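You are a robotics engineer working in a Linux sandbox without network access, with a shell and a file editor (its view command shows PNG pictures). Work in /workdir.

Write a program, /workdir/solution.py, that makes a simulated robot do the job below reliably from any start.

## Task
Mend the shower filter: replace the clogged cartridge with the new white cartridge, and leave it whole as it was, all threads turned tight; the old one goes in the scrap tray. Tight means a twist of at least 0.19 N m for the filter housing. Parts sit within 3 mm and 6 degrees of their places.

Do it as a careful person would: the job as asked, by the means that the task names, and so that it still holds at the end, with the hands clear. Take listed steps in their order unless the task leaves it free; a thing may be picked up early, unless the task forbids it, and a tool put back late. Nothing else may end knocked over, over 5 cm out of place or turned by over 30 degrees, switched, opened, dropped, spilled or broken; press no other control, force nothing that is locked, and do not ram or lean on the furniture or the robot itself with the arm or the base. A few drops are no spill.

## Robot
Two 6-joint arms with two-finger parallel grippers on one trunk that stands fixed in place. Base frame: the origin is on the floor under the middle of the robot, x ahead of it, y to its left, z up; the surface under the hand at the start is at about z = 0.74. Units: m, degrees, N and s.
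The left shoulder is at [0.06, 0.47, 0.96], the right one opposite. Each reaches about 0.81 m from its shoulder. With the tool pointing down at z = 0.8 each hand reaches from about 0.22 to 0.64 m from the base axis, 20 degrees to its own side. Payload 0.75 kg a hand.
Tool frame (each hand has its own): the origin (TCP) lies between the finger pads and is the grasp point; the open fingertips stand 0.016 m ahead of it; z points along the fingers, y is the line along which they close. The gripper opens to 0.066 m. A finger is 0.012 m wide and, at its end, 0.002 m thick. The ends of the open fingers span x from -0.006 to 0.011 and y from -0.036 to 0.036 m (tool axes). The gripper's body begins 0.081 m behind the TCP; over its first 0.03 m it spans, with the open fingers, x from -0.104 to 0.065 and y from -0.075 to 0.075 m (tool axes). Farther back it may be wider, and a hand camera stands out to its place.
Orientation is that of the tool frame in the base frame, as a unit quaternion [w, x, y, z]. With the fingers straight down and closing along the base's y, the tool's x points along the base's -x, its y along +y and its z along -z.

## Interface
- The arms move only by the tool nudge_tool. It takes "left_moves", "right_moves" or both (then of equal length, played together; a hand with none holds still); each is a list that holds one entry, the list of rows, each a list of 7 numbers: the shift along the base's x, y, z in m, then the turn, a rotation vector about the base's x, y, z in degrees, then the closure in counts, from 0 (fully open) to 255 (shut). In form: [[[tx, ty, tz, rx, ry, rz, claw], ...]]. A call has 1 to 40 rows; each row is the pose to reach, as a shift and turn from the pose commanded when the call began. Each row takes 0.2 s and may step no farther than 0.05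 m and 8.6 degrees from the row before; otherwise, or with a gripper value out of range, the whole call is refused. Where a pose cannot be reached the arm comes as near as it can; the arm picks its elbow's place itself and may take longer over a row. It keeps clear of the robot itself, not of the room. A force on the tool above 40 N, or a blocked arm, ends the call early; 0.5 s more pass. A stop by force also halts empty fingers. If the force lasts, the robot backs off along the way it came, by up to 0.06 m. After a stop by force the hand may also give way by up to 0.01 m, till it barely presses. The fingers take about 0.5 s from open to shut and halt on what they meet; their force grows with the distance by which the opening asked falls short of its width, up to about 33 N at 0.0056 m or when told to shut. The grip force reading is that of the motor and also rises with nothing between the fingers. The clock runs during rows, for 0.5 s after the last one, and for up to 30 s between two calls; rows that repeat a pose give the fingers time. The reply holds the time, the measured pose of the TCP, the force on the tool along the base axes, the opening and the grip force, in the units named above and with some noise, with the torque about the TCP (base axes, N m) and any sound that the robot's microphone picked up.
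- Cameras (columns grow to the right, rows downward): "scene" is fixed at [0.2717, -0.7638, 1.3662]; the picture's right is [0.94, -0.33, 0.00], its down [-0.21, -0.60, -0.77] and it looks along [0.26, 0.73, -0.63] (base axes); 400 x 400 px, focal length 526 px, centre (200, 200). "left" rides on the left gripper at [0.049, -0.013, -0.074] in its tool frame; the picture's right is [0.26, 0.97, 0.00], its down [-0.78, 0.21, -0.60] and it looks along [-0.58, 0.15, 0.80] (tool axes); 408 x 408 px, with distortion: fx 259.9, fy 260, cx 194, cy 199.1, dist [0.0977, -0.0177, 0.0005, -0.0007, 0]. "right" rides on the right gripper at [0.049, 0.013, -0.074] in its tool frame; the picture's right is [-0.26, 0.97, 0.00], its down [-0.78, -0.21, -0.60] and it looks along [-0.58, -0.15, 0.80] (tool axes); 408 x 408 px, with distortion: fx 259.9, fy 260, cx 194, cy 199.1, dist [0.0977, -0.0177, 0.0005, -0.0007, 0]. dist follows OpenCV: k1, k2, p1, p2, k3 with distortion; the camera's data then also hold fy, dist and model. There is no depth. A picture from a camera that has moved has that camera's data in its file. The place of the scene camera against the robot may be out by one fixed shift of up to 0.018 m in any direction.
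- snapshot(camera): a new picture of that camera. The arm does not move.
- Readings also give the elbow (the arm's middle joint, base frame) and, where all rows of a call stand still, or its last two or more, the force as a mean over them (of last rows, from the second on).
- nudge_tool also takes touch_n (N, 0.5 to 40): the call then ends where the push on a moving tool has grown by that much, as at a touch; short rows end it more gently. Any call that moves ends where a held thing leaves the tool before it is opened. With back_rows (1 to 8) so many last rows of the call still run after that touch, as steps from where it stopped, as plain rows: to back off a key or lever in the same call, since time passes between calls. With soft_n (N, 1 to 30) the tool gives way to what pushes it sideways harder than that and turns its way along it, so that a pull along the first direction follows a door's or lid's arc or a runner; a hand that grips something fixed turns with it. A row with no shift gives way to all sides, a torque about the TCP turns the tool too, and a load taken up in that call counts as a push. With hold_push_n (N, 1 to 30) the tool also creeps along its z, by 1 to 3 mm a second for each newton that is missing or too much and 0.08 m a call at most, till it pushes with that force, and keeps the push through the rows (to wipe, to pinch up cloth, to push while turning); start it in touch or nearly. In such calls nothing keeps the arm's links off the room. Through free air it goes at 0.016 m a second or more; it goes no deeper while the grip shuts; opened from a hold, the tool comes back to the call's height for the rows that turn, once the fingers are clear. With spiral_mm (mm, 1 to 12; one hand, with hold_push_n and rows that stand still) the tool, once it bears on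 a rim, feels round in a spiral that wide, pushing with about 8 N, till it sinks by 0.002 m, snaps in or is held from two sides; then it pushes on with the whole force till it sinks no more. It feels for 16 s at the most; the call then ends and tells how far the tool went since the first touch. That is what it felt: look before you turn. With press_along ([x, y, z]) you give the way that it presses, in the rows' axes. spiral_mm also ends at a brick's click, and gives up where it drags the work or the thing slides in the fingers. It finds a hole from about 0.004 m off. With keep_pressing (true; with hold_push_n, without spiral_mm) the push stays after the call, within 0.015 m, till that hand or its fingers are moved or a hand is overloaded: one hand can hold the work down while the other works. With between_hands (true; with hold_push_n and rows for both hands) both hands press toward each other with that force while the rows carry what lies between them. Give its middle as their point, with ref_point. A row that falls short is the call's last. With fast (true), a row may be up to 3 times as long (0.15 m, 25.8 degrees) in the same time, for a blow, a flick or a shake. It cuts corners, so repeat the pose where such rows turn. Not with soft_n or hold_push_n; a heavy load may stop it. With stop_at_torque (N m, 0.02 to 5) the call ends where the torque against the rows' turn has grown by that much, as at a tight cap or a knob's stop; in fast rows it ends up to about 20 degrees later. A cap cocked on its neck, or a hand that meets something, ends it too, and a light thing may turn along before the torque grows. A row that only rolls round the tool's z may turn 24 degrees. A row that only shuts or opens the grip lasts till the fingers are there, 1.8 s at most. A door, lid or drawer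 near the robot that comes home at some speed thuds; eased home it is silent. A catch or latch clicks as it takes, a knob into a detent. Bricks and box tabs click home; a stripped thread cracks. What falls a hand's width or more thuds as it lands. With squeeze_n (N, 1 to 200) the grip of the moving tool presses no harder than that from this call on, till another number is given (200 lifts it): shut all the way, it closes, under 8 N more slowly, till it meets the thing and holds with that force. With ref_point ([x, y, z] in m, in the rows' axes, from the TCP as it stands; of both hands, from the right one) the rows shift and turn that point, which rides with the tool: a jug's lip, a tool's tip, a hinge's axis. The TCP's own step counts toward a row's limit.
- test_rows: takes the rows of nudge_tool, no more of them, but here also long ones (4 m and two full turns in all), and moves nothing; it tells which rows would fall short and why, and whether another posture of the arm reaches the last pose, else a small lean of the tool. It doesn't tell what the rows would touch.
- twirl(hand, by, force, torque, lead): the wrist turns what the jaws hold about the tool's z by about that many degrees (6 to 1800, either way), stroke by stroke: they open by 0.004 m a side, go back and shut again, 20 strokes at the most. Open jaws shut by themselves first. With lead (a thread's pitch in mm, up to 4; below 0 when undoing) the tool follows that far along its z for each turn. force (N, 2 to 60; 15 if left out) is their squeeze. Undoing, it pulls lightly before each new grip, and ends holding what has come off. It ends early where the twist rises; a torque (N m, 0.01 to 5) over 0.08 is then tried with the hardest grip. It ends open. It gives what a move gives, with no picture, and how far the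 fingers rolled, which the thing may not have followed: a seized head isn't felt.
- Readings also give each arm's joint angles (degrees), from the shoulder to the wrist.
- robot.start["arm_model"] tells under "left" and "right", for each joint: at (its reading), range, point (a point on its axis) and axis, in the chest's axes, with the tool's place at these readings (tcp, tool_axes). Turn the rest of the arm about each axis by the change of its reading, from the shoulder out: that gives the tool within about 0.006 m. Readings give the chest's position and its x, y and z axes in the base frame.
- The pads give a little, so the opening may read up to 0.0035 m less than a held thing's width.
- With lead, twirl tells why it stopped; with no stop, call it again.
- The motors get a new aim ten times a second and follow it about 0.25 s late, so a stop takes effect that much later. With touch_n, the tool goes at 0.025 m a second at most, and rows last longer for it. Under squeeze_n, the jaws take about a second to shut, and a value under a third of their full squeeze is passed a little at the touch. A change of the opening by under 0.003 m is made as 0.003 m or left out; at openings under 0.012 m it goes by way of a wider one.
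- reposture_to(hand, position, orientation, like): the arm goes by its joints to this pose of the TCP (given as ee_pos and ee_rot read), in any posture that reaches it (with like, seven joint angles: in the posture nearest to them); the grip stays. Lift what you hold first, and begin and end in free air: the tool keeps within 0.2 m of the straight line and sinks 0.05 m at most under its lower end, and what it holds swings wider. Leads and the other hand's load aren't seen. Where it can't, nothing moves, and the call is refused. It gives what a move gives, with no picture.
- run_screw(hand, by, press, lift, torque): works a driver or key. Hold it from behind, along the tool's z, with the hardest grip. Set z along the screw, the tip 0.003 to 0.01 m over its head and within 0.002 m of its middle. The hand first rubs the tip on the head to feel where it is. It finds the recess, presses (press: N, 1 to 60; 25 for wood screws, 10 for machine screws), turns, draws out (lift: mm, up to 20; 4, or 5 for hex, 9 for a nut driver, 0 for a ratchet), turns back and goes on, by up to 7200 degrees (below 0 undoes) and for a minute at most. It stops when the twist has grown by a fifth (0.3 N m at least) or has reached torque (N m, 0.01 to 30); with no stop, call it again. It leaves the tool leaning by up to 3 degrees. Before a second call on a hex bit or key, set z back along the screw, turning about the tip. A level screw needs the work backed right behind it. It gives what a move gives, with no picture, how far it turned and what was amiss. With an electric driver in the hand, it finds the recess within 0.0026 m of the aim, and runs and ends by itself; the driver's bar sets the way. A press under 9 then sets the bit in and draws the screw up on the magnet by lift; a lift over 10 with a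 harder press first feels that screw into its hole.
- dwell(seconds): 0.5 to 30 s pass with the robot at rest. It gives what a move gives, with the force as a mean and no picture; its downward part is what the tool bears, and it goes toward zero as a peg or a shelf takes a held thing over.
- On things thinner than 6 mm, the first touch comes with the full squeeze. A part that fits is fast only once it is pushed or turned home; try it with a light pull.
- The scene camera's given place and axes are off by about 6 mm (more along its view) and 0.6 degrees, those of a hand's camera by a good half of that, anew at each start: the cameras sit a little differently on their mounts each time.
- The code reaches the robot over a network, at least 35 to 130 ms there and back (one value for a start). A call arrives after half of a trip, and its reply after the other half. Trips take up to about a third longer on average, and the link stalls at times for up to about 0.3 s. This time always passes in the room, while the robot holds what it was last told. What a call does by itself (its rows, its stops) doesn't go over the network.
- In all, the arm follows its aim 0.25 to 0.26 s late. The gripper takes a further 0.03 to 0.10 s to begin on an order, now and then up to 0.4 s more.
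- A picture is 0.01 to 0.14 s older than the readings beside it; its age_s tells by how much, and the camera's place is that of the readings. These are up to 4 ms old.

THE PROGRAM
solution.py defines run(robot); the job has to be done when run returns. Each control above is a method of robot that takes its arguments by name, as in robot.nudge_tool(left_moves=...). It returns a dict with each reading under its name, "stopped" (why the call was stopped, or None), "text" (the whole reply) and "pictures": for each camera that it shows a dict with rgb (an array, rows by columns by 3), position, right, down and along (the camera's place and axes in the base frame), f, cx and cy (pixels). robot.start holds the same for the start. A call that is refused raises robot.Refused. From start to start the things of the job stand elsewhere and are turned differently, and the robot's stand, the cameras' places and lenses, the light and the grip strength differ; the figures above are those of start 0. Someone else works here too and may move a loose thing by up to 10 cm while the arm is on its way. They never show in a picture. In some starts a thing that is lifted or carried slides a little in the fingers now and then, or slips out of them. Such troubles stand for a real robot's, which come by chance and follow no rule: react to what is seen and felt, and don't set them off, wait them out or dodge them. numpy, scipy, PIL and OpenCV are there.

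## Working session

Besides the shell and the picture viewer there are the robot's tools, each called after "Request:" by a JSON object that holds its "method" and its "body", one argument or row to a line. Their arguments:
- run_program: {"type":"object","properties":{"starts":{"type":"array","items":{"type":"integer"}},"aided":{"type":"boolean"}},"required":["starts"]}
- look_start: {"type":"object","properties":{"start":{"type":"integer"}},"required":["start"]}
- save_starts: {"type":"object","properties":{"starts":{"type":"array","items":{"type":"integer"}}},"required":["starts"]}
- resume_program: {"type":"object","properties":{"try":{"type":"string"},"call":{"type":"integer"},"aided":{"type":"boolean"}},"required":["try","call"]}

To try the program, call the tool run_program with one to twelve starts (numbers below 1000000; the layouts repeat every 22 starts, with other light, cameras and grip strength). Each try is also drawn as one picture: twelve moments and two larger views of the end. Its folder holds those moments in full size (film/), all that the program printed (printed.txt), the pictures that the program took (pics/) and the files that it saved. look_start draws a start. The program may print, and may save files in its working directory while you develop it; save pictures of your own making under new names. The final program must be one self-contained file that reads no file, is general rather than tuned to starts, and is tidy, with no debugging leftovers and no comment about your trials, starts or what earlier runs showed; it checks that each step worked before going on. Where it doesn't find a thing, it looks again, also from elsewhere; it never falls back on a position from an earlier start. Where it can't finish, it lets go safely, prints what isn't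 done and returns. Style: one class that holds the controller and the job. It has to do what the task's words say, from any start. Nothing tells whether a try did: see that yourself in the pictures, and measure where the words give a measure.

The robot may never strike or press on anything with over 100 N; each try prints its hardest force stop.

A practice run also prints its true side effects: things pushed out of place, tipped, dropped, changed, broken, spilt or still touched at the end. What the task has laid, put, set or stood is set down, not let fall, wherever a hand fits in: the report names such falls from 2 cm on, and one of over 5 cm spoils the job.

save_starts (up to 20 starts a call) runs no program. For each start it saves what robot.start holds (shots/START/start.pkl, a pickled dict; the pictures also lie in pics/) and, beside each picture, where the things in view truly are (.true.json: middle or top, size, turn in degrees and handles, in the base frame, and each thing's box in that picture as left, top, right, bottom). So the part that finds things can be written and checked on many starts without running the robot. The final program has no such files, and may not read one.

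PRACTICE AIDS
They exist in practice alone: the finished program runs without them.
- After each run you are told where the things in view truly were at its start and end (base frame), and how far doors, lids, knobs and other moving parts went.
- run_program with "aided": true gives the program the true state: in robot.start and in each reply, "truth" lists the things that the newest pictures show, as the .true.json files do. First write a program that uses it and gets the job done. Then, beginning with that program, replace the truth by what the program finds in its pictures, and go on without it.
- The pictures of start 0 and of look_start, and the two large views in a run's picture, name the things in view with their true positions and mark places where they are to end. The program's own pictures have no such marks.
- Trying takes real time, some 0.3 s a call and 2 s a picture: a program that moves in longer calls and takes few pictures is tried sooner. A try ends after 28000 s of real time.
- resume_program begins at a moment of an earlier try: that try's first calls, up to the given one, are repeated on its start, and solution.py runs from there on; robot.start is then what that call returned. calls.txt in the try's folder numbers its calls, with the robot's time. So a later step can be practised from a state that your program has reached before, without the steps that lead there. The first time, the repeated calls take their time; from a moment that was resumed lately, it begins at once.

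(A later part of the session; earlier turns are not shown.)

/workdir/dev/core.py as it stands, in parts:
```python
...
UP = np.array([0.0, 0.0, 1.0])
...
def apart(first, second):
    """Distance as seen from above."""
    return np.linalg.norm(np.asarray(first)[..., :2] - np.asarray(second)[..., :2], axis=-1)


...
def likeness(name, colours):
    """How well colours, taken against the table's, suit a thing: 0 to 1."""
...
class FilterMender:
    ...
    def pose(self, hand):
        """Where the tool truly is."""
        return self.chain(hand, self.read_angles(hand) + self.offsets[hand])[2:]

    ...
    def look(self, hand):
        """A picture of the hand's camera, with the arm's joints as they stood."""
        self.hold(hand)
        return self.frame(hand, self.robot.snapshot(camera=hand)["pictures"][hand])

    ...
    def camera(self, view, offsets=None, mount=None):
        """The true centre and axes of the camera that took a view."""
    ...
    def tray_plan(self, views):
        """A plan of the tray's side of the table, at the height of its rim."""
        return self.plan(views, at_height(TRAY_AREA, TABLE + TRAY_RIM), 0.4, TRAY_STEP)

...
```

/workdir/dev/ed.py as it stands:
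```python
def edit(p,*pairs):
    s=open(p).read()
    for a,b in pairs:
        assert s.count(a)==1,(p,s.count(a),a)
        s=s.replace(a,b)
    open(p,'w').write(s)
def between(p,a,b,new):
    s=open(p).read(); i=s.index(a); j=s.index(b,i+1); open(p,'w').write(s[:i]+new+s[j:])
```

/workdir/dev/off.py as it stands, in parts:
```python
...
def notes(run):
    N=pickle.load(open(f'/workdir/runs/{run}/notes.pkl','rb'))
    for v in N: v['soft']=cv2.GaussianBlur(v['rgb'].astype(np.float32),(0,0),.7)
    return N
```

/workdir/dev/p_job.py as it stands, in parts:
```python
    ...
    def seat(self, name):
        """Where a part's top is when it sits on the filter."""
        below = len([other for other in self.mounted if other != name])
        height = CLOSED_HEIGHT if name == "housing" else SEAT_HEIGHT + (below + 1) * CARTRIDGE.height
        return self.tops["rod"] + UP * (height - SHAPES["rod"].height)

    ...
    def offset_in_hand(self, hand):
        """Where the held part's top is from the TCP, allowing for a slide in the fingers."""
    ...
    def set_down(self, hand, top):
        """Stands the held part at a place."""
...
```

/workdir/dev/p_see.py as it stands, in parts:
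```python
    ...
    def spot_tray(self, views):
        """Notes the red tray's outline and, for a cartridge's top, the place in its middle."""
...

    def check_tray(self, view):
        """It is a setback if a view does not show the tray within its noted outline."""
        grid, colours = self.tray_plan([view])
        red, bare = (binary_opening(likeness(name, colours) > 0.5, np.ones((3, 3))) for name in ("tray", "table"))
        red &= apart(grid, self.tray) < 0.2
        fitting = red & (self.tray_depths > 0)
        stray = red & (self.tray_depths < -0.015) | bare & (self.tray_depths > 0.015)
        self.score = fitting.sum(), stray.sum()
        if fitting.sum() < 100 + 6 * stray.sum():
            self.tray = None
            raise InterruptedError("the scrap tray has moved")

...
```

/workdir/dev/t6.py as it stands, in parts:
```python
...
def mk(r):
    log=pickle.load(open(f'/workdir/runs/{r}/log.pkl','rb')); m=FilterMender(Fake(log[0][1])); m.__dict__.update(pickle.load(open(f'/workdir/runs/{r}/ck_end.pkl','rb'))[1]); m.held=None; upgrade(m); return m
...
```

```bash
cd /workdir/dev && sed -n 1,45p p_see.py; echo ......; cat p_job.py | head -290
```

```text
    # Finding things

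    def unhidden(self, view):
        """A view's colours against the table's, with NaN where the open fingers are."""
        colours = view["soft"] / self.table_colour[view["hand"]]
        mount = self.mount[view["hand"]]
        for side in (1, -1):
            outline = self.to_pixels(view, (self.nominal([view], FINGER * [1, side, 1]) - mount[:3]) @ turn(mount[3:]))
            cv2.fillConvexPoly(colours, cv2.convexHull(np.int32(outline).copy()), (np.nan,) * 3)
        return colours

    def plan(self, views, centre, half, step):
        """The room from above at one height: a grid of points, and the colours that the views agree on."""
        across = np.arange(-half, half, step)
        grid = centre + np.stack(np.meshgrid(across, across, 0.0, indexing="ij"), axis=3)[:, :, 0]
        layers = np.sort([self.sample(view, self.unhidden(view), grid) for view in views], axis=0)
        count = np.isfinite(layers).sum(axis=0, keepdims=True)
        middles = np.maximum(np.concatenate([count - 1, count]) // 2, 0)
        return grid, np.take_along_axis(layers, middles, axis=0).mean(axis=0)

    def rim_edges(self, view, centre, radius, reach):
        """Per spoke of a level circle: how its edge shifts with x, y, z and radius, its miss, and a pixel's size."""
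        angles = np.arange(0, 360, 5) * DEG
        spokes = np.c_[np.cos(angles), np.sin(angles), 0 * angles]
        steps = np.linspace(-reach, reach, 41)
        colours = self.sample(view, view["soft"], centre + spokes[:, None] * (radius + steps)[:, None])
        slope = np.linalg.norm(np.gradient(colours, steps, axis=1), axis=2)
        slope = gaussian_filter1d(np.nan_to_num(slope), 2.0, axis=1)
        best = slope.argmax(axis=1).clip(1, 39)
        before, peak, after = (slope[np.arange(len(best)), best + k] for k in (-1, 0, 1))
        miss = steps[best] + reach / 40 * (before - after) / np.minimum(before + after - 2 * peak, -1e-6)
        sight = centre + spokes * radius - self.camera(view)[0]
        pixel = np.linalg.norm(sight, axis=1) / view["lens"][0, 0]
        good = np.isfinite(colours).all(axis=(1, 2)) & (peak >= np.maximum(before, after)) & (peak * pixel > 5)
        parallax = -(spokes * sight).sum(axis=1) / sight[:, 2]
        return np.c_[spokes[:, :2], parallax, np.ones(len(best)), miss, pixel][good]

    def fit_rim(self, views, centre, radius):
        """Refines a level circle on its edges; gives its centre and the share of it that fits."""
        scale, change = np.array([0.02, 0.02, 0.003, 0.0002]), np.zeros(4)
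        for width in np.array([1.0, 0.7, 0.5, 0.5]) * min(0.004, radius / 4):
            edges = np.concatenate([self.rim_edges(view, centre + change[:3], radius + change[3], width)
                                    for view in views])
            slope, miss, pixel = edges[:, :4], edges[:, 4] + edges[:, :4] @ change, edges[:, 5]
            for tolerance in (4.0, 2.0, 1.0, 0.7, 0.5, 0.5):
......

    # Keeping track

    def seat(self, name):
        """Where a part's top is when it sits on the filter."""
        below = len([other for other in self.mounted if other != name])
        height = CLOSED_HEIGHT if name == "housing" else SEAT_HEIGHT + (below + 1) * CARTRIDGE.height
        return self.tops["rod"] + UP * (height - SHAPES["rod"].height)

    def note(self, name, top):
        """Records where a part's top is; what is on the filter goes with it."""
        together = ["rod", *self.mounted]
        if name in together:
            for other in set(together) & set(self.tops):
                self.tops[other] = at_height(top, self.tops[other][2])
        self.tops[name] = top

    def lookouts(self, hand, place):
        """Ever wider sets of views: from round a place, then of the whole table."""
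        place = at_height(place * max(1.0, 0.36 / apart(place, self.chest)), self.table + 0.24)
        bearing, views = self.bearing(hand, place), []
        for roll in (-100, -35, 35, 100):
            self.travel(hand, place + turn(UP * (bearing + roll) * DEG) @ [-0.05, 0, 0], bearing + roll)
            views.append(self.look(hand))
        yield views
        for shift in SWEEP_SHIFTS:
            yield self.sweep(hand, shift)

    def search(self, hand, name, near):
        """Finds a part that is not where it was, on the filter or on the table; one that has fallen is stood up."""
        seat, standing = self.seat(name), at_height(near, self.table + SHAPES[name].height)
        for views in self.lookouts(hand, near):
            if name == "rod":
                head = self.spot_marks("brass", views, near, 0.15)
                if head is not None:
                    return self.note(name, at_height(head[0], near[2]))
                continue
            top = self.spot(name, views, [seat, standing], 0.35)
            if top is not None:
                seated = top[2] > (seat[2] + standing[2]) / 2
                self.mounted = [other for other in self.mounted if other != name] + [name] * int(seated)
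                return self.note(name, top)
            lying = self.spot_marks(name, views, near, 0.35, 0.3) if name in MARKS else None
            if lying is not None and self.stand_up(hand, name, lying[0]):
                return None
        raise RuntimeError(f"the {name} part can't be found")

    def sight(self, hand, name, views, leeway=np.inf):
        """Measures a part; it is a setback if it is not there, or has moved by more than the leeway."""
        known = self.tops[name]
        spots = [self.spot(name, [view], known, 0.012 if name == "rod" else 0.035) for view in views]
        spots = [top for top in spots if top is not None]
        if 2 * len(spots) <= len(views):
            self.search(hand, name, known)
            raise InterruptedError(f"the {name} part was not where it had been")
        seen = np.mean(spots, axis=0)
        self.note(name, at_height(seen, known[2]) if name == "rod" else seen)
        if apart(seen, known) > leeway:
            raise InterruptedError(f"the {name} part has moved by {apart(seen, known):.3f} m")
        return self.tops[name]

    def viewpoint(self, name, yaw=0.0, pitch=0):
        """The place from which the fingers point at a part's top, clear of the rod."""
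        top, rod = self.tops[name], self.tops["rod"]
        height = max(0.05, rod[2] + 0.036 - top[2] if apart(top, rod) < 0.03 else 0)
        along = attitude(yaw, (0, -pitch))[:, 2]
        return top + height * along / along[2]

    def inspect(self, hand, name, yaw, pitch=0, leeway=np.inf):
        """Measures a part from its viewpoint."""
        self.travel(hand, self.viewpoint(name, yaw, pitch), yaw, pitch)
        return self.sight(hand, name, [self.look(hand)], leeway)

    def gauge(self, name, side):
        """Measures a top on the filter from three sides; the wrist ends rolled to one side (1 or -1)."""
        views = []
        for roll in (-side * ROLL, 0, side * ROLL):
            self.travel("right", self.viewpoint(name), self.bearing("right", self.tops[name]) + roll)
            views.append(self.look("right"))
        return self.sight("right", name, views)

    def sight_head(self, place):
        """The head's heading, seen from a place over it; None if it is not standing where it was measured."""
        rod = self.tops["rod"]
        bearing = self.bearing("right", rod)
        for change in (0, 30, -30, 60, -60, 90):
            self.travel("right", place, bearing + wrap(self.heading + 90 + change - bearing, 180))
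            head = self.spot_marks("brass", [self.look("right")], rod, 0.012)
            if head is not None and apart(head[0], rod) < 0.006:
                return head[1]
        return None

    def offset_in_hand(self, hand):
        """Where the held part's top is from the TCP, allowing for a slide in the fingers."""
        view = self.look(hand)
        tcp = self.pose(hand)[0]
        depths = SHAPES[self.held].depth - np.arange(-0.004, 0.021, 0.004)
        top = self.spot(self.held, [view], tcp + np.outer(depths, UP), 0.005)
        if top is None:
            raise InterruptedError(f"the {self.held} part sits askew in the fingers")
        return top - tcp

    # Handling

    def travel(self, hand, goal, yaw, pitch=0):
        """Rises over all that stands on the way, crosses, and comes down to the goal."""
        start = self.aim[hand][:3]
        path = np.linspace(start, goal, 20)
        hanging = SHAPES[self.held].height - SHAPES[self.held].depth if self.held else 0.006
        clear = max([0.0] + [top[2] + hanging + CLEARANCE for name, top in self.tops.items()
                             if name != self.held and apart(path, top).min() < 0.14])
        if start[2] < clear - 0.002:
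            high = at_height(start, clear)
            self.move(hand, high, lean=self.lean_for(hand, high, self.aim[hand][3], -self.aim[hand][5]), speed=0.05)
        high = at_height(goal, max(goal[2], clear))
        self.move(hand, high, yaw, self.lean_for(hand, high, yaw, pitch))
        if goal[2] < clear - 0.002:
            self.move(hand, goal, lean=self.lean_for(hand, goal, yaw, pitch), speed=0.08)

    def retire(self, hand):
        self.travel(hand, np.array(REST[hand]), 0)
        self.home(hand)

    def holding(self, hand, name):
        return abs(self.reading[hand + "_grip_width"] - SHAPES[name].width) < 0.004

    def close_on(self, hand, name, tcp):
        """Comes down round a part from just above it and grips it."""
        self.move(hand, at_height(tcp, self.aim[hand][2]))
        self.settle(hand, 0.001, 0.004)
        if self.lower(hand, tcp[2], 0.027):
            raise InterruptedError(f"the fingers did not get round the {name} part")
        self.settle(hand)
        self.grip(hand, SHUT)
        if not self.holding(hand, name):
            raise InterruptedError(f"the {name} part is not in the grip")
        self.held = name
        self.relax(hand)

    def take(self, hand, name, yaw, pitch=0):
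        """Grips a standing part from above."""
        top = self.inspect(hand, name, yaw, pitch)
        self.move(hand, self.viewpoint(name, yaw, pitch))
        self.move(hand, top + 0.025 * UP, lean=(0, -pitch), speed=0.08)
        top = self.sight(hand, name, [self.look(hand)], 0.004)
        self.pitch = pitch
        self.close_on(hand, name, top - UP * SHAPES[name].depth)

    def release(self, hand):
        """Lets go without strain and rises straight up, clear of the part."""
        depth = SHAPES[self.held].depth if self.held else SHAPES["housing"].depth
        self.reaim(hand)
        self.relax(hand)
        self.grip(hand, OPEN)
        self.held = None
        self.move(hand, self.aim[hand][:3] + UP * (depth + 0.04), speed=0.06)

    def lift(self, hand):
        """Lifts the held part off the table, or off the rod."""
        name = self.held
        base = self.tops["rod"][2] if name in self.mounted else self.table
        height = base + SHAPES[name].height - SHAPES[name].depth + CLEARANCE
        self.move(hand, at_height(self.aim[hand], height), speed=0.03)
        self.mounted = [other for other in self.mounted if other != name]
        self.settle(hand, 0.005, 0.004)

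    def touch_down(self, hand, top):
        """Lowers the held part until it stands, lets go, and sees that it is there."""
        name = self.held
        self.settle(hand, 0.002, 0.004)
        height = top[2] - SHAPES[name].depth
        if not self.lower(hand, height - 0.03) or abs(self.pose(hand)[0][2] - height) > 0.024:
            raise InterruptedError(f"the {name} part did not come to stand")
        self.note(name, at_height(self.pose(hand)[0], top[2]))
        self.release(hand)
        self.sight(hand, name, [self.look(hand)], 0.02)

    def set_down(self, hand, top):
        """Stands the held part at a place."""
        name = self.held
        yaw = self.stance(hand, name, top, self.pitch, self.aim[hand][3])
        if yaw is None:
            raise InterruptedError(f"the {hand} hand can't bring the {name} part there")
        self.travel(hand, top + UP * (0.025 - SHAPES[name].depth), yaw, self.pitch)
        self.touch_down(hand, top)

    def pick_up(self, hand, name, *goals):
        """Takes a part in a way in which the hand also gets it to the goals."""
        pitch = self.least_pitch(hand, name, self.tops[name], *goals)
        if pitch is None:
            raise RuntimeError(f"the {hand} hand can't reach the {name} part")
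        self.take(hand, name, self.stance(hand, name, self.tops[name], pitch), pitch)
        self.lift(hand)

    def approach(self, hand, goal, yaw, pitch):
        """Travels upright to high over a goal, and only then leans and comes down."""
        self.travel(hand, at_height(goal, self.table + 0.19), yaw)
        self.travel(hand, goal, yaw, pitch)

    def pick_up_lying(self, hand, name, tcp, yaw, pitch):
        self.approach(hand, tcp + 0.053 * UP, yaw, pitch)
        self.pitch = 0
        self.close_on(hand, name, tcp)
        self.lift(hand)

    def lay_better(self, hand, name, middle, heading):
        """Lays a fallen part where the hand has the reach and the room to stand it up; gives that place."""
        grips = {way: self.cross_grip(hand, name, middle, heading, *way)
                 for way in product(np.array([0, -0.2, 0.2]) * SHAPES[name].height, (0, 180), (0, 30, -30))}
        way = max(grips, key=lambda way: grips[way][0])

        def cost(places):
            return apart(places, middle) + 9 * np.maximum(apart(places, self.shoulder[hand]) - 0.48, 0)

        def laying(top):
            place = at_height(top, middle[2])
            for across in self.bearing(hand, top) + np.array([90, -90, 70, -70, 110, -110, 130, -130]):
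                room, *grip = self.cross_grip(hand, name, place, across, *way)
                if room > 0 and all(self.righting_grip(hand, name, place, across + error) for error in (-9, 9)):
                    return grip
            return None

        goal = self.free_place(name, cost, laying)
        if goal is None or grips[way][0] < -0.01:
            raise RuntimeError(f"the {name} part has fallen where it can't be stood up")
        self.pick_up_lying(hand, name, *grips[way][1:])
        tcp, yaw, pitch = laying(goal)
        self.approach(hand, tcp + 0.025 * UP, yaw, pitch)
        self.settle(hand, 0.002, 0.004)
        self.lower(hand, tcp[2] - 0.02)
        self.note(name, goal)
        self.release(hand)
        return goal

    def stand_up(self, hand, name, place):
        """Rights a part that seems to lie on its side at a place; tells whether it lay there."""
        for _ in range(3):
            lying = self.spot_marks(name, next(self.lookouts(hand, place)), place, 0.06, 0.3)
            if lying is None:
                return False
            self.mounted = [other for other in self.mounted if other != name]
            grip = self.righting_grip(hand, name, *lying)
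            if grip is None:
                place = self.lay_better(hand, name, *lying)
                continue
            self.pick_up_lying(hand, name, *grip)
            self.move(hand, lean=(0, 90 - RIGHTING))
            self.touch_down(hand, at_height(self.aim[hand], self.table + SHAPES[name].height))
            self.approach(hand, at_height(self.aim[hand], self.table + 0.19), self.aim[hand][3], 0)
            return True
        raise RuntimeError(f"the {name} part can't be stood up")

    def slide_on(self, name):
        """Slides the held part down over the rod and lets go; where it sits up, tries a little to each side."""
        seat = self.seat(name) + UP * (THREAD_TRAVEL if name == "housing" else 0.0)
        height = self.tops["rod"][2] + SHAPES[name].height + (0.0 if name == "housing" else 0.005)
        offset = self.offset_in_hand("right")
        for hop in [0 * UP, *(turn(UP * angle * DEG) @ [0.002, 0, 0] for angle in range(0, 720, 144))]:
            self.move("right", at_height(self.aim["right"], height - offset[2]), speed=0.05)
            self.move("right", at_height(seat + hop, height) - offset, speed=0.05)
            self.settle("right")
            self.lower("right", seat[2] - offset[2] - 0.02)
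            offset = self.offset_in_hand("right")
            short = self.pose("right")[0][2] + offset[2] - seat[2]
            if short < 0.005:
                break
            height = seat[2] + short + 0.006
        if abs(short) >= 0.005:
            raise InterruptedError(f"the {name} part stopped {short:.3f} m from its seat")
        self.mounted.append(name)
        self.tops[name], self.unscrewed = seat, THREAD_ANGLE
        self.release("right")
        self.inspect("right", name, self.aim["right"][3], leeway=0.01)

    def thread_on(self, name):
        """Takes a part from the table and puts it on the filter."""
        if self.least_pitch("right", name, self.tops[name]):
            self.pick_up("right", name)
            self.set_down("right", self.parking(name, "right", self.pitch))
        self.gauge(self.mounted[-1] if self.mounted else "rod", 1)
        self.pick_up("right", name)
        if self.sight_head(self.tops["rod"] + UP * (SHAPES[name].height - SHAPES[name].depth + CLEARANCE)) is None:
            raise InterruptedError("the filter is not where it was measured")
        self.slide_on(name)

    def screw(self, way):
        """One stroke of the held housing, undoing (1) or tightening (-1); tells whether it got tight."""
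        end = self.bearing("right", self.aim["right"]) + way * ROLL
        force = min(PRESS, 0.7 * self.reading["right_gripper_force"])
        self.press("right", force)
```

```bash
cd /workdir/dev && sed -n 291,540p p_job.py; cat t14.py; cat t5.py; cat ed.py mk.sh
```

```text
        lowest = self.pose("right")[0][2] - 0.008
        torques = [0.0]
        while way * (end - self.aim["right"][3]) > 1 and self.pose("right")[0][2] > lowest:
            step = 35.0 if way > 0 else 4.0 if torques[-1] > 0.14 else 35.0 if self.unscrewed > 140 else 12.0
            angle = way * min(step, abs(end - self.aim["right"][3]))
            self.move("right", yaw=self.aim["right"][3] + angle, free=False)
            self.unscrewed += angle
            torques.append(-way * self.twisting("right"))
            lacking = np.clip(force - self.reading["right_contact_force"][2], -6, 6)
            self.push = min(self.push + lacking / 3, force + 12)
            stalled = len(torques) > 8 and TIGHT_ENOUGH < max(torques[-4:]) < max(torques[-8:-4]) + 0.03
            if way < 0 and (torques[-1] > TIGHT or stalled):
                return True
        return False

    def shift_filter(self, goal, twist=0.0):
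        """Lifts the closed filter a little and stands it at a place, turned by some degrees."""
        top = self.tops["housing"]
        goal = at_height(goal, top[2])
        pitch = self.least_pitch("right", "filter", top, goal)
        if pitch is None:
            raise RuntimeError("the right hand can't reach the filter")
        farther = max(top, goal, key=lambda place: apart(place, self.shoulder["right"]))
        yaw = self.stance("right", "filter", farther, pitch)
        self.take("right", "housing", yaw - twist / 2, pitch)
        self.move("right", self.aim["right"][:3] + 0.025 * UP, speed=0.03)
        self.settle("right", 0.005, 0.003)
        self.move("right", at_height(goal, self.aim["right"][2]), yaw + twist / 2, speed=0.06)
        self.touch_down("right", goal)

    def free_hands(self):
        """Sets down what is still held and opens the hands; notes what has dropped out of them."""
        for hand in HANDS:
            name = self.held if self.claw[hand] == SHUT else None
            if name and not self.holding(hand, name):
                self.dropped = hand, name, self.pose(hand)[0]
                self.release(hand)
            elif name and name in self.mounted:
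                self.lower(hand, self.seat(name)[2] - SHAPES[name].depth - 0.01)
                self.release(hand)
            elif name:
                self.set_down(hand, self.parking(name, hand, self.pitch))
            elif self.claw[hand] == SHUT or self.aim[hand][2] < self.table + 0.14:
                self.release(hand)

    def recover(self):
        """Makes good a setback."""
        self.free_hands()
        if self.dropped:
            self.search(*self.dropped)
            self.dropped = None

    # The job

    def calibrated_views(self, hand):
        """Sweeps the table with a hand until its calibration succeeds; gives the views and the tracked points."""
        views = []
        for shift in SWEEP_SHIFTS:
            views += self.sweep(hand, shift)
            points = self.calibrate(hand, views)
            if points is not None:
                self.reaim(hand)
                pixels = np.concatenate([view["soft"][::4, ::4].reshape(-1, 3) for view in views])
                bright = pixels.mean(axis=1) > 0.6 * np.percentile(pixels.mean(axis=1), 90)
                self.table_colour[hand] = np.median(pixels[bright], axis=0)
                return views, points
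        raise RuntimeError(f"the {hand} arm can't be calibrated")

    def find_tray(self):
        for shift in SWEEP_SHIFTS:
            if self.tray is None:
                self.spot_tray(self.sweep("left", shift))
        if self.tray is None:
            raise RuntimeError("the scrap tray can't be found")

    def survey(self):
        for hand in HANDS:
            self.home(hand)
        self.spot_tray(self.calibrated_views("left")[0])
        self.retire("left")
        views, points = self.calibrated_views("right")
        self.note_leaflet(points)
        for shift in (*SWEEP_SHIFTS, None):
            housing = self.spot("housing", views, at_height(WORK_AREA, TABLE + CLOSED_HEIGHT), 0.35)
            white = self.spot("white", views, at_height(WORK_AREA, TABLE + CARTRIDGE.height), 0.35)
            head = None if housing is None else self.spot_marks("brass", views, housing, 0.004, 0.03)
            if head is not None and white is not None:
                break
            if shift is None:
                raise RuntimeError("the filter or the new cartridge can't be found")
            views = self.sweep("right", shift)
        self.table = (housing[2] - CLOSED_HEIGHT + white[2] - CARTRIDGE.height) / 2
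        self.tops = {"housing": housing, "white": white, "rod": housing + UP * (SHAPES["rod"].height - CLOSED_HEIGHT)}
        self.origin, self.heading = housing, head[1]
        self.map_table(views)

    def draw_near(self):
        """Brings the filter to where the upright hand can lift the housing off."""
        if self.least_pitch("right", "housing", self.tops["housing"]) != 0:
            goal = self.workplace()
            if goal is None:
                raise RuntimeError("there is no room to work on the filter")
            self.shift_filter(goal)

    def open_filter(self):
        for _ in range(12):
            if "housing" not in self.mounted:
                return
            self.draw_near()
            top = self.gauge("housing", -1)
            if self.closed is None:
                self.closed = top[2]
                self.tops["rod"][2] = top[2] + SHAPES["rod"].height - CLOSED_HEIGHT
            self.take("right", "housing", self.bearing("right", top) - ROLL)
            self.screw(1)
            if self.unscrewed < THREAD_ANGLE + 150 or top[2] - self.closed < THREAD_TRAVEL / 2:
                self.release("right")
                continue
            self.reaim("right")
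            self.relax("right")
            self.lift("right")
            if self.sight_head(self.aim["right"][:3]) is None:
                self.slide_on("housing")
            else:
                self.set_down("right", self.parking("housing"))
        raise RuntimeError("the housing does not come loose")

    def uncover(self):
        """Tells by its colour which cartridge is uppermost on the rod."""
        for _ in range(2):
            self.travel("right", self.viewpoint("rod"), self.bearing("right", self.tops["rod"]))
            views = [self.look("right")]
            for name in sorted({"green", "black", "clogged"} - set(self.tops)):
                top = self.spot(name, views, self.seat(name) - UP * CARTRIDGE.height, 0.02)
                if top is not None:
                    self.mounted[-1] = name
                    self.order.insert(0, name)
                    return self.note(name, top)
            self.search("right", "rod", self.tops["rod"])
        raise RuntimeError("the next cartridge can't be made out")

    def lay_aside(self, name):
        """The right hand parks a cartridge; the clogged one goes where the left hand gets it."""
        place = self.handover() if name == "clogged" else self.parking(name)
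        if place is None:
            raise RuntimeError("there is no place that both hands reach")
        self.pick_up("right", name, place)
        self.set_down("right", place)

    def strip(self):
        """Takes the cartridges off the rod, down to the clogged one."""
        while "clogged" in self.mounted or "clogged" not in self.tops:
            if self.mounted[-1] is None:
                self.uncover()
            self.lay_aside(self.mounted[-1])

    def scrap(self):
        """The left hand takes the clogged cartridge to the tray."""
        if self.least_pitch("left", "clogged", self.tops["clogged"]) is None:
            self.retire("left")
            self.lay_aside("clogged")
        self.retire("right")
        self.find_tray()
        self.pick_up("left", "clogged", self.tray)
        yaw = self.stance("left", "clogged", self.tray, self.pitch)
        self.travel("left", self.tray - 0.1 * attitude(yaw, (0, -self.pitch))[:, 2], yaw, self.pitch)
        self.check_tray(self.look("left"))
        self.set_down("left", self.tray)
        self.check_tray(self.look("left"))
        self.retire("left")
        del self.tops["clogged"]

    def refit(self):
        for name in ["white", *self.order[1:], "housing"]:
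            if name not in self.mounted:
                self.thread_on(name)

    def tighten(self):
        for _ in range(14):
            self.refit()
            top = self.gauge("housing", 1)
            self.take("right", "housing", self.bearing("right", top) + ROLL)
            tight = self.screw(-1)
            self.release("right")
            if tight:
                if self.unscrewed < THREAD_ANGLE / 3 or self.gauge("housing", 1)[2] - self.closed < 0.002:
                    return
                self.open_filter()
        raise RuntimeError("the housing does not get tight")

    def put_back(self):
        """Stands the filter as it stood."""
        self.inspect("right", "housing", self.bearing("right", self.tops["housing"]))
        heading = self.sight_head(self.viewpoint("housing"))
        if heading is None:
            raise InterruptedError("the filter's ports can't be made out")
        twist = wrap(self.heading - heading, 180)
        if abs(twist) > 12:
            self.shift_filter(self.tops["housing"], twist)
        if apart(self.tops["housing"], self.origin) > 0.02:
            self.shift_filter(self.origin)
        self.retire("right")

    def give_up(self):
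        """Sets down what is still held, as well as can be, and takes the hands away."""
        with suppress(InterruptedError, *self.fatal):
            self.free_hands()
        self.dropped = None
        for hand in HANDS:
            with suppress(InterruptedError, *self.fatal):
                if self.claw[hand] == SHUT:
                    self.lower(hand, self.table)
                    self.release(hand)
                self.retire(hand)

    def persist(self, step):
        """Carries out a step, anew after each setback."""
        for attempt in range(8):
            try:
                if attempt:
                    self.recover()
                return step()
            except InterruptedError as setback:
                print(f"Setback: {setback}")
        raise RuntimeError("too many setbacks")

    def mend(self):
        """The whole job. The filter is put together again even if the old cartridge can't be scrapped."""
        steps = {"looking over the table": self.survey, "taking the housing off": self.open_filter,
                 "taking the clogged cartridge out": self.strip, "scrapping the clogged cartridge": self.scrap,
                 "putting the filter together": self.refit, "tightening the housing": self.tighten,
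                 "putting the filter back in its place": self.put_back}
        for task, step in list(steps.items()):
            try:
                self.persist(step)
                del steps[task]
            except self.fatal as trouble:
                print(f"Gave up {task}: {trouble}.")
                self.give_up()
                if step != self.scrap:
                    break
        print(f"Not done: {', '.join(steps)}." if steps else "The filter is mended.")


def run(robot):
    FilterMender(robot).mend()
from t6 import *
ims=[]
def add(v,txt):
    im=np.ascontiguousarray(v['rgb'][:,:,::-1]); cv2.putText(im,txt,(4,14),0,.45,(0,255,255),1); ims.append(im)
for r,c in (('027_start52',428),('027_start60',857),('027_start58',447)):
    v=[v for v in notes(r) if v['call']<=c][-1]; add(v,f"{r} {v['call']} {v['tag']}")
r='027_start60'; m=mk(r); N=notes(r); V=[v for v in N if v['hand']=='left' and v['call']<60]; m.tray=None; m.spot_tray(V); print(m.tray)
v=[v for v in N if v['call']<=359][-1]; add(v,v['tag'])
grid,colours=m.tray_plan([v]); red,bare=(binary_opening(likeness(n,colours)>.5,np.ones((3,3))) for n in('tray','table'))
red&=apart(grid,m.tray)<.2
print((red&(m.tray_depths>0)).sum(),(red&(m.tray_depths<-.015)).sum(),(bare&(m.tray_depths>.015)).sum())
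def show(c):
    im=np.uint8(np.nan_to_num(c[:,:,::-1]*170).clip(0,255)); im[np.abs(m.tray_depths)<.004]=(255,255,0); return im
im=show(colours); im[bare&(m.tray_depths>.015)]=(255,0,0); im[red&(m.tray_depths<-.015)]=(0,255,0)
ims.append(cv2.resize(im,(408,408))); ims.append(cv2.resize(show(m.tray_plan(V)[1]),(408,408)))
cv2.imwrite('v.png',np.vstack([np.hstack(ims[:3]),np.hstack(ims[3:])]))
from off import *
import glob
for r in sorted(glob.glob('/workdir/runs/020_*')+glob.glob('/workdir/runs/019_*')):
    run=r[14:]; log=pickle.load(open(r+'/log.pkl','rb')); m=FilterMender(Fake(log[0][1])); m.__dict__.update(pickle.load(open(r+'/ck_end.pkl','rb'))[1]); m.held=None
    N=notes(run); m.tray=None; m.spot_tray([v for v in N if v['hand']=='left'][:8]); tray=m.tray; D=m.tray_depths; o=[]
    for v in [v for v in N if v['tag'].startswith('scrap')][:2]:
        oo=[]
        for sh in ((0,0),(10,0),(-10,0),(0,10),(0,-10),(20,0),(-20,0),(0,20),(0,-20)):
            m.tray=tray; m.tray_depths=np.roll(D,sh,(0,1))
            try: m.check_tray(v); ok='+'
            except InterruptedError: ok='-'
            oo.append(f'{ok}{m.score[0]}/{m.score[1]}')
        print(run,v['tag'],tray.round(3),N[7]['truth']['scrap tray']['centre'],D.max(),*oo)
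def edit(p,*pairs):
    s=open(p).read()
    for a,b in pairs:
        assert s.count(a)==1,(p,s.count(a),a)
        s=s.replace(a,b)
    open(p,'w').write(s)
def between(p,a,b,new):
    s=open(p).read(); i=s.index(a); j=s.index(b,i+1); open(p,'w').write(s[:i]+new+s[j:])
#!/bin/sh
cd /workdir/dev; (cat p_head.py; echo; cat p_see.py p_job.py) > core.py; python -c "import core"
```

```bash
cd /workdir/dev && cat t6.py off.py drive.py
```

```text
from off import *
import glob
from harness import upgrade
ims=[]
def mk(r):
    log=pickle.load(open(f'/workdir/runs/{r}/log.pkl','rb')); m=FilterMender(Fake(log[0][1])); m.__dict__.update(pickle.load(open(f'/workdir/runs/{r}/ck_end.pkl','rb'))[1]); m.held=None; upgrade(m); return m
if __name__=='__main__':
  for run,c in (('021_start27',492),('021_start28',555),('021_start37',413)):
    m=mk(run); N=[v for v in notes(run) if v['tag'].startswith('gauge')]; k=min(range(len(N)),key=lambda i:abs(N[i]['call']-c)); k=k//3*3; V=N[k:k+3]
    near=V[-1]['tops']['rod']; t=m.spot('rod',V,near,.012); print(t,m.score,near,V[-1]['truth']['filter head']['centre'])
    for v in V:
        p=m.project(v,t[None])[0]; x,y=np.int32(p); im=np.ascontiguousarray(v['rgb'][:,:,::-1]); K=5
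        im=cv2.resize(cv2.copyMakeBorder(im,40,40,40,40,0)[y+10:y+70,x+10:x+70],None,fx=K,fy=K,interpolation=cv2.INTER_CUBIC)
        a=np.arange(0,360,15)*DEG
        for q in m.project(v,t+.0054*np.c_[np.cos(a),np.sin(a),0*a]): cv2.circle(im,tuple(np.int32((q-[x-30,y-30]+.5)*K)),1,(0,0,255),-1)
        ims.append(im)
    g,c=m.plan(V,near,.014,.014/150); ims.append(np.uint8(np.nan_to_num(c[:300,:300,::-1]*170).clip(0,255)))
  cv2.imwrite('v.png',np.vstack([np.hstack(ims[i:i+4]) for i in range(0,len(ims),4)]))
from core import *
import pickle, json, sys, time
from vis import truth, draw, up, circle
class Fake:
    Refused=OSError
    def __init__(s,st): s.start=st
def load(run,cls=FilterMender):
    log=pickle.load(open(f'/workdir/runs/{run}/log.pkl','rb')); m=cls(Fake(log[0][1])); V={'left':[],'right':[],'scene':[]}; th={}
    for k,(n,r) in enumerate(log):
        if 'right_ee_pos' in r: m.reading=r
        for t in r.get('truth',[]): th[t['name']]=t
        if n=='snapshot':
            for c,p in r['pictures'].items():
                v=m.frame(c if c!='scene' else 'right',p); v['truth']=dict(th); v['call']=k; v['reading']=m.reading; V[c].append(v)
    return m,V
SH={'right':np.array([.06,-.47,0]),'left':np.array([.06,.47,0])}
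def loadc(run):
    m,V=load(run); c=pickle.load(open('/workdir/dev/cal.pkl','rb'))[run]; m.mount,m.offsets=c[:2]; m.leaf=c[2] if len(c)>2 else None
    for h in HANDS:
        if not V[h]: continue
        px=np.concatenate([v['soft'][::4,::4].reshape(-1,3) for v in V[h]]); g=px.mean(1); m.table_colour[h]=np.median(px[(g>.6*np.percentile(g,90))],0)
    return m,V
def top(th,name):
    t=th[name]; return np.r_[t['centre'][:2],t['foot_top_z'][1]]
def polar(p,h='right'):
    d=p-SH[h]; return np.array([np.hypot(*d[:2])*1000,np.degrees(np.arctan2(d[1],d[0])),p[2]*1000])
def notes(run):
    N=pickle.load(open(f'/workdir/runs/{run}/notes.pkl','rb'))
    for v in N: v['soft']=cv2.GaussianBlur(v['rgb'].astype(np.float32),(0,0),.7)
    return N
import sys; sys.path.insert(0,'/workdir/dev')
import core, traceback, builtins
from core import *
from harness import *
NAMES={'housing':'filter housing','rod':'filter head','white':'white cartridge','black':'black cartridge','green':'green cartridge','clogged':'clogged cartridge'}
def fmt(x):
    if isinstance(x,np.ndarray) and x.size<=3: return str((x*1000).round(1))
    if isinstance(x,(float,np.floating)): return f'{x:.3f}'
    if isinstance(x,list) and x and isinstance(x[0],dict): return f'<{len(x)}v>'
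    if isinstance(x,tuple): return '('+' '.join(fmt(y) for y in x)+')'
    return str(x)[:40]
class Logged(FilterMender):
    depth=0
    def look(s,h):
        v=FilterMender.look(s,h); w={k:x for k,x in v.items() if k!='soft'}
        w.update(truth=dict(s.robot.truth),tag=sys._getframe(1).f_code.co_name+' '+str(s.held or ''),pose=s.pose(h),cal=(s.mount[h].copy(),s.offsets[h].copy()),call=s.robot.n(),width=s.reading[h+'_grip_width'],held=s.held,tops={k:x.copy() for k,x in s.tops.items()},mounted=list(s.mounted))
        s.robot.notes.append(w); return v
    def spot(s,name,views,near,half):
        r=FilterMender.spot(s,name,views,near,half); t=s.robot.truth.get(NAMES[name])
        e='' if r is None or t is None else 'err '+fmt(r-np.r_[t['centre'][:2],t['foot_top_z'][1]])
        s.robot.pr(' '*s.depth+'  spot',name,len(views),fmt(r),np.round(s.score,2),e); return r
    def spot_marks(s,name,views,near,half,*a):
        r=FilterMender.spot_marks(s,name,views,near,half,*a); s.robot.pr(' '*s.depth+'  marks',name,len(views),fmt(r),round(s.score[0],2),fmt(near),s.robot.ts(NAMES.get(name,'head'))); return r
    def twisting(s,h):
        r=FilterMender.twisting(s,h); s.robot.pr(' '*s.depth+f"  tw {r:.2f} Tz {s.reading[h+'_ft_torque'][2]} yaw {s.aim[h][3]:.0f} Fz {s.reading[h+'_contact_force'][2]} push {s.push:.0f}",fmt(s.pose(h)[0]-s.aim[h][:3]),s.robot.ts('head','housing')); return r
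def traced(n,state=False,ck=False):
    def f(s,*a,**k):
        if ck: s.robot.ck(s,f'{s.robot.n()}')
        c=s.robot.n(); s.robot.pr(' '*s.depth+n,*map(fmt,a)); s.depth+=1
        try: r=getattr(FilterMender,n)(s,*a,**k)
        except BaseException as e:
            s.robot.pr(' '*s.depth+'!!',n,type(e).__name__,e); raise
        finally: s.depth-=1
        if state:
            h=a[0] if a and isinstance(a[0],str) and a[0] in HANDS else 'right'; nm=s.held or (a[1] if len(a)>1 and isinstance(a[1],str) else None)
            p,R=s.pose(h); s.robot.pr(' '*s.depth+' =',fmt(r),'tcp',fmt(p),'err',fmt(p-s.aim[h][:3]),'F',s.reading[h+'_contact_force'],'w',s.reading[h+'_grip_width'],s.reading[h+'_gripper_force'],s.robot.ts(NAMES[nm]) if nm else '')
        return r
    setattr(Logged,n,f)
for n in 'search gauge sight_head release set_down pick_up shift_filter recover uncover draw_near calibrate touch_down check_tray find_tray slide_on stand_up lay_better pick_up_lying'.split():
    if hasattr(FilterMender,n): traced(n)
for n in 'close_on take lift lower screw offset_in_hand'.split(): traced(n,True)
for n in 'survey open_filter strip scrap refit thread_on tighten put_back'.split(): traced(n,False,True)
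def finish(spy,m,go):
    def pr(*a): builtins.print(spy.n(),*a); spy.pr('PRINT',*a)
    core.print=pr
    try: go()
    except Exception: builtins.print(traceback.format_exc()[-900:]); spy.pr(traceback.format_exc())
    finally:
        for n,r in spy.log[1:]: r.pop('pictures',None)
        spy.ck(m,'end'); spy.save(); builtins.print('calls',spy.n(),'t',m.reading['t'])
def run(robot):
    spy=Spy(robot); m=Logged(spy); finish(spy,m,m.mend)
def rest(m,names):
    try:
        for n in names: m.persist(getattr(m,n))
        core.print('done')
    except m.fatal as t:
        m.give_up(); core.print('Stopped',t)
def resumed(robot,run,label,names,first=None):
    spy,m,_=resume(Logged,robot,run,label)
    def go():
        if first: first(m)
        rest(m,names)
    finish(spy,m,go)
```

```bash
cd /workdir/dev && cat > e9.py <<'EOF'
from ed import *
edit('p_see.py',
('''    def check_tray(self, view):
        """It is a setback if a view does not show the tray within its noted outline."""
''','''    def check_tray(self, view, cartridge):
        """It is a setback if a view, past the cartridge, does not show the tray within its noted outline."""
'''),
('''        red &= apart(grid, self.tray) < 0.2
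''','''        centre = self.camera(view)[0]
        sights = (grid - centre) / np.linalg.norm(grid - centre, axis=2, keepdims=True)
        bare &= np.linalg.norm(np.cross(sights, cartridge - centre), axis=2) > 0.035
        red &= apart(grid, self.tray) < 0.2
'''))
edit('p_job.py',
('''        self.check_tray(self.look("left"))
        self.set_down("left", self.tray)
        self.check_tray(self.look("left"))
''','''        self.check_tray(self.look("left"), self.pose("left")[0] - 0.01 * UP)
        self.set_down("left", self.tray)
        self.check_tray(self.look("left"), self.tops["clogged"] - 0.01 * UP)
'''),
('''            offset = self.offset_in_hand("right")
            short = self.pose("right")[0][2] + offset[2] - seat[2]
''','''            if abs(self.pose("right")[0][2] + offset[2] - seat[2]) >= 0.005:
                offset = self.offset_in_hand("right")
            short = self.pose("right")[0][2] + offset[2] - seat[2]
'''))
EOF
python e9.py && ./mk.sh && cat > t5.py <<'EOF'
from t6 import *
for r in sorted(glob.glob('/workdir/runs/02[0127]_*')):
    run=r[14:]
    try: m=mk(run)
    except Exception as e: print(run,e); continue
    N=notes(run); m.tray=None; m.spot_tray([v for v in N if v['hand']=='left'][:8]); tray=m.tray; D=m.tray_depths; o=[]
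    if tray is None: print(run,'no tray'); continue
    for v in [v for v in N if v['tag'].startswith('scrap')][:2]:
        oo=[]; part=(v['pose'][0] if v['held'] else v['tops']['clogged'])-.01*UP
        for sh in ((0,0),(12,0),(-12,0),(0,12),(0,-12),(20,0),(-20,0),(0,20),(0,-20)):
            m.tray=tray; m.tray_depths=np.roll(D,sh,(0,1))
            try: m.check_tray(v,part); ok='+'
            except InterruptedError: ok='-'
            oo.append(f'{ok}{m.score[0]}/{m.score[1]}' if sh==(0,0) else ok)
        o.append(oo[0]+' '+''.join(oo[1:]))
    t0=N[7]['truth'].get('scrap tray',{}).get('centre'); t1=N[-1]['truth']['scrap tray']['centre']
    print(run[1:],*o,'' if t0 is None else round(apart(t0,t1),3))
EOF
python t5.py
```

```text
20_start23 0.0
20_start24 +946/3 -------- +1064/0 -------- 0.0
20_start26 0.0
20_start27 +1230/0 -+------ +1277/0 --+----- 0.0
20_start28 +984/0 --+----- +1204/0 -------- 0.0
20_start29 +352/0 -------- +350/0 -------- 0.0
20_start30 +824/0 --+----- 0.0
20_start31 +1329/0 -+------ +1236/0 -------- 0.0
20_start32 0.127
20_start33 +1090/0 ++------ +1101/0 -------- 0.0
20_start34 +1315/0 -------- +1458/0 --+----- 0.0
20_start35 0.0
21_start23 +981/68 -------- +926/0 ---+---- 0.0
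21_start26 +1200/0 -------- +1367/0 -------- 0.0
21_start27 +1336/0 -------- +1411/0 -------- 0.0
21_start28 +1015/0 --+----- +1144/0 -------- 0.0
21_start29 +366/0 -------- +840/0 -------- 0.0
21_start30 +965/0 --++---- +1072/0 ---+---- 0.0
21_start32 +647/0 -------- +688/0 -------- 0.0
21_start35 +488/0 --+----- +1040/0 -------- 0.0
21_start36 +1142/0 ++------ +1165/0 -------- 0.0
21_start37 +1043/0 --++---- +1115/0 ---+---- 0.0
21_start38 +651/0 +------- +596/7 +------- 0.001
21_start39 +632/0 -------- +1080/0 -------- 0.0
22_start40 +1257/0 ++------ +1187/0 ---+---- 0.0
22_start41 +325/0 +------- +628/0 -------- 0.0
22_start42 0.0
22_start43 +530/0 -------- +898/0 -------- 0.0
22_start44 +1234/0 -------- +1226/0 -------- 0.0
22_start45 +467/45 -------- +768/0 -------- 0.0
22_start46 +993/0 -------- +1056/0 ---+---- 0.001
22_start47 +355/23 -+------ +636/0 -------- 0.001
22_start48 +794/0 -------- +1081/0 ---+---- 0.0
22_start49 +1433/0 -+------ +1532/0 -------- 0.0
22_start50 +662/0 --+----- +997/0 -------- 0.0
22_start51 +1008/0 --++---- +1242/0 -------- 0.0
27_start41 +341/0 +------- +659/0 -------- 0.0
27_start42 +1107/0 -------- +1239/0 ---+---- 0.0
27_start52 +886/0 --++--+- +1264/0 ---+---- 0.0
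27_start53 +1286/0 -+------ +1192/0 -------- 0.0
27_start54 +839/0 -------- +849/0 ---+---- 0.0
27_start55 +1050/0 ++------ +1092/0 ---+---- 0.0
27_start56 +1187/0 -------- +1202/0 -------- 0.0
27_start57 +932/0 --++---- +1273/0 ---+---- 0.0
27_start58 +1402/0 ++------ +1369/0 -------- 0.0
27_start59 +704/0 -------- +866/0 -------- 0.0
27_start60 +413/0 +------- +401/0 +------- 0.0
27_start61 +591/0 -------- +966/0 -------- 0.0
```

```bash
cd /workdir/dev && cat > t14.py <<'EOF'
from t6 import *
rows=[]
for r in ('021_start23','022_start45','022_start47'):
    m=mk(r); N=notes(r); V=[v for v in N if v['hand']=='left'][:8]; m.tray=None; m.spot_tray(V)
    v=[v for v in N if v['tag'].startswith('scrap')][0]; part=v['pose'][0]-.01*UP
    grid,colours=m.tray_plan([v]); red,bare=(binary_opening(likeness(n,colours)>.5,np.ones((3,3))) for n in('tray','table'))
    red&=apart(grid,m.tray)<.2
    c=m.camera(v)[0]; s=(grid-c)/np.linalg.norm(grid-c,axis=2,keepdims=True); bare&=np.linalg.norm(np.cross(s,part-c),axis=2)>.035
    im=np.uint8(np.nan_to_num(colours[:,:,::-1]*170).clip(0,255)); im[np.abs(m.tray_depths)<.002]=(255,255,0)
    im[bare&(m.tray_depths>.015)]=(255,0,0); im[red&(m.tray_depths<-.015)]=(0,255,0)
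    rows.append(np.vstack([v['rgb'][:,:,::-1],cv2.resize(im,(408,408))]))
cv2.imwrite('v.png',np.hstack(rows))
EOF
python t14.py
```

```text
(no output)
```

View /workdir/dev/v.png

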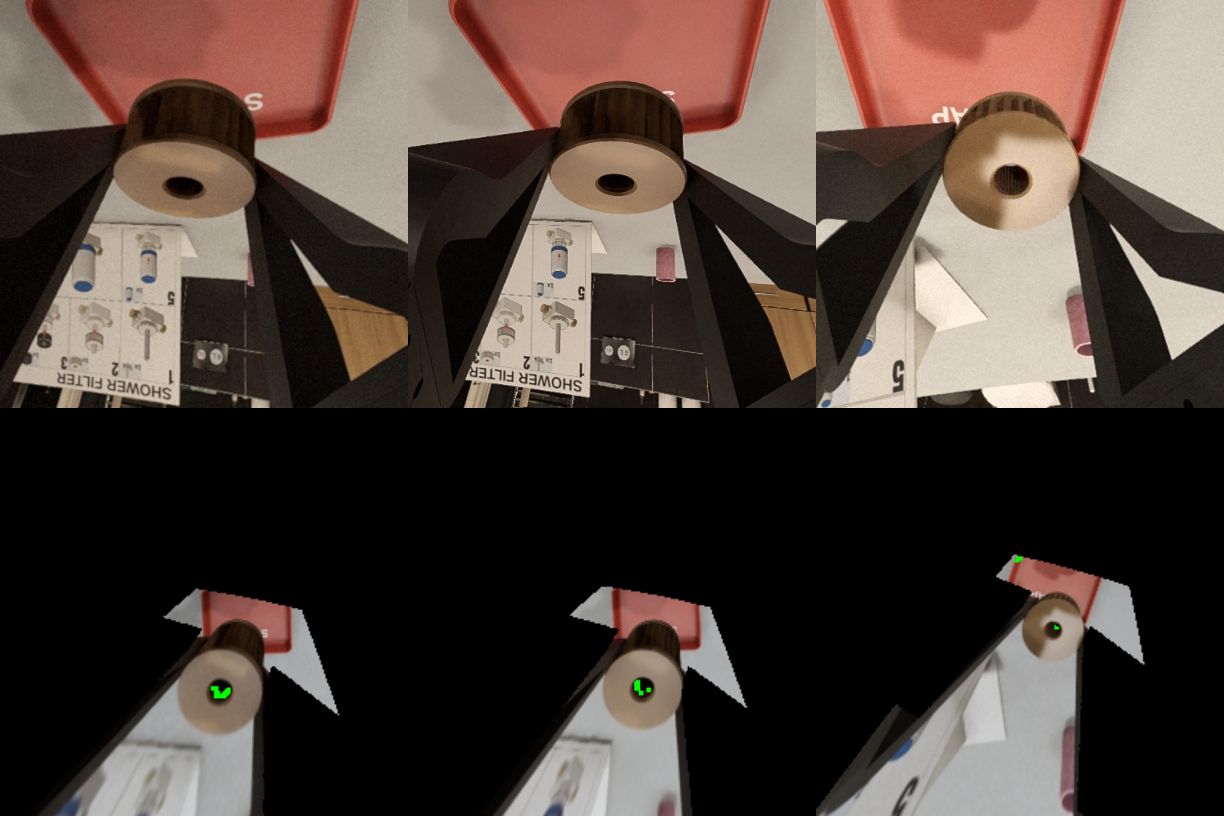

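```bash
cd /workdir/dev && cat > e10.py <<'EOF'
from ed import *
between('p_see.py','''        centre = self.camera(view)[0]
        sights''','''        self.score = fitting''','''        centre = self.camera(view)[0]
        sights = (grid - centre) / np.linalg.norm(grid - centre, axis=2, keepdims=True)
        past = np.linalg.norm(np.cross(sights, cartridge - centre), axis=2) > 0.035
        red &= apart(grid, self.tray) < 0.2
        fitting = red & (self.tray_depths > 0)
        stray = past & (red & (self.tray_depths < -0.015) | bare & (self.tray_depths > 0.015))
''')
EOF
python e10.py && ./mk.sh && python t5.py | awk '{print $1,$2,$4}' | grep -v '/0 .*/0$'; cat /workdir/solution.py
```

```text
20_start23 0.0 
20_start26 0.0 
20_start30 +824/0 0.0
20_start32 0.127 
20_start35 0.0 
22_start42 0.0 
22_start47 +355/16 +636/0
import sys; sys.path.insert(0,'/workdir/dev')
from drive import run
```

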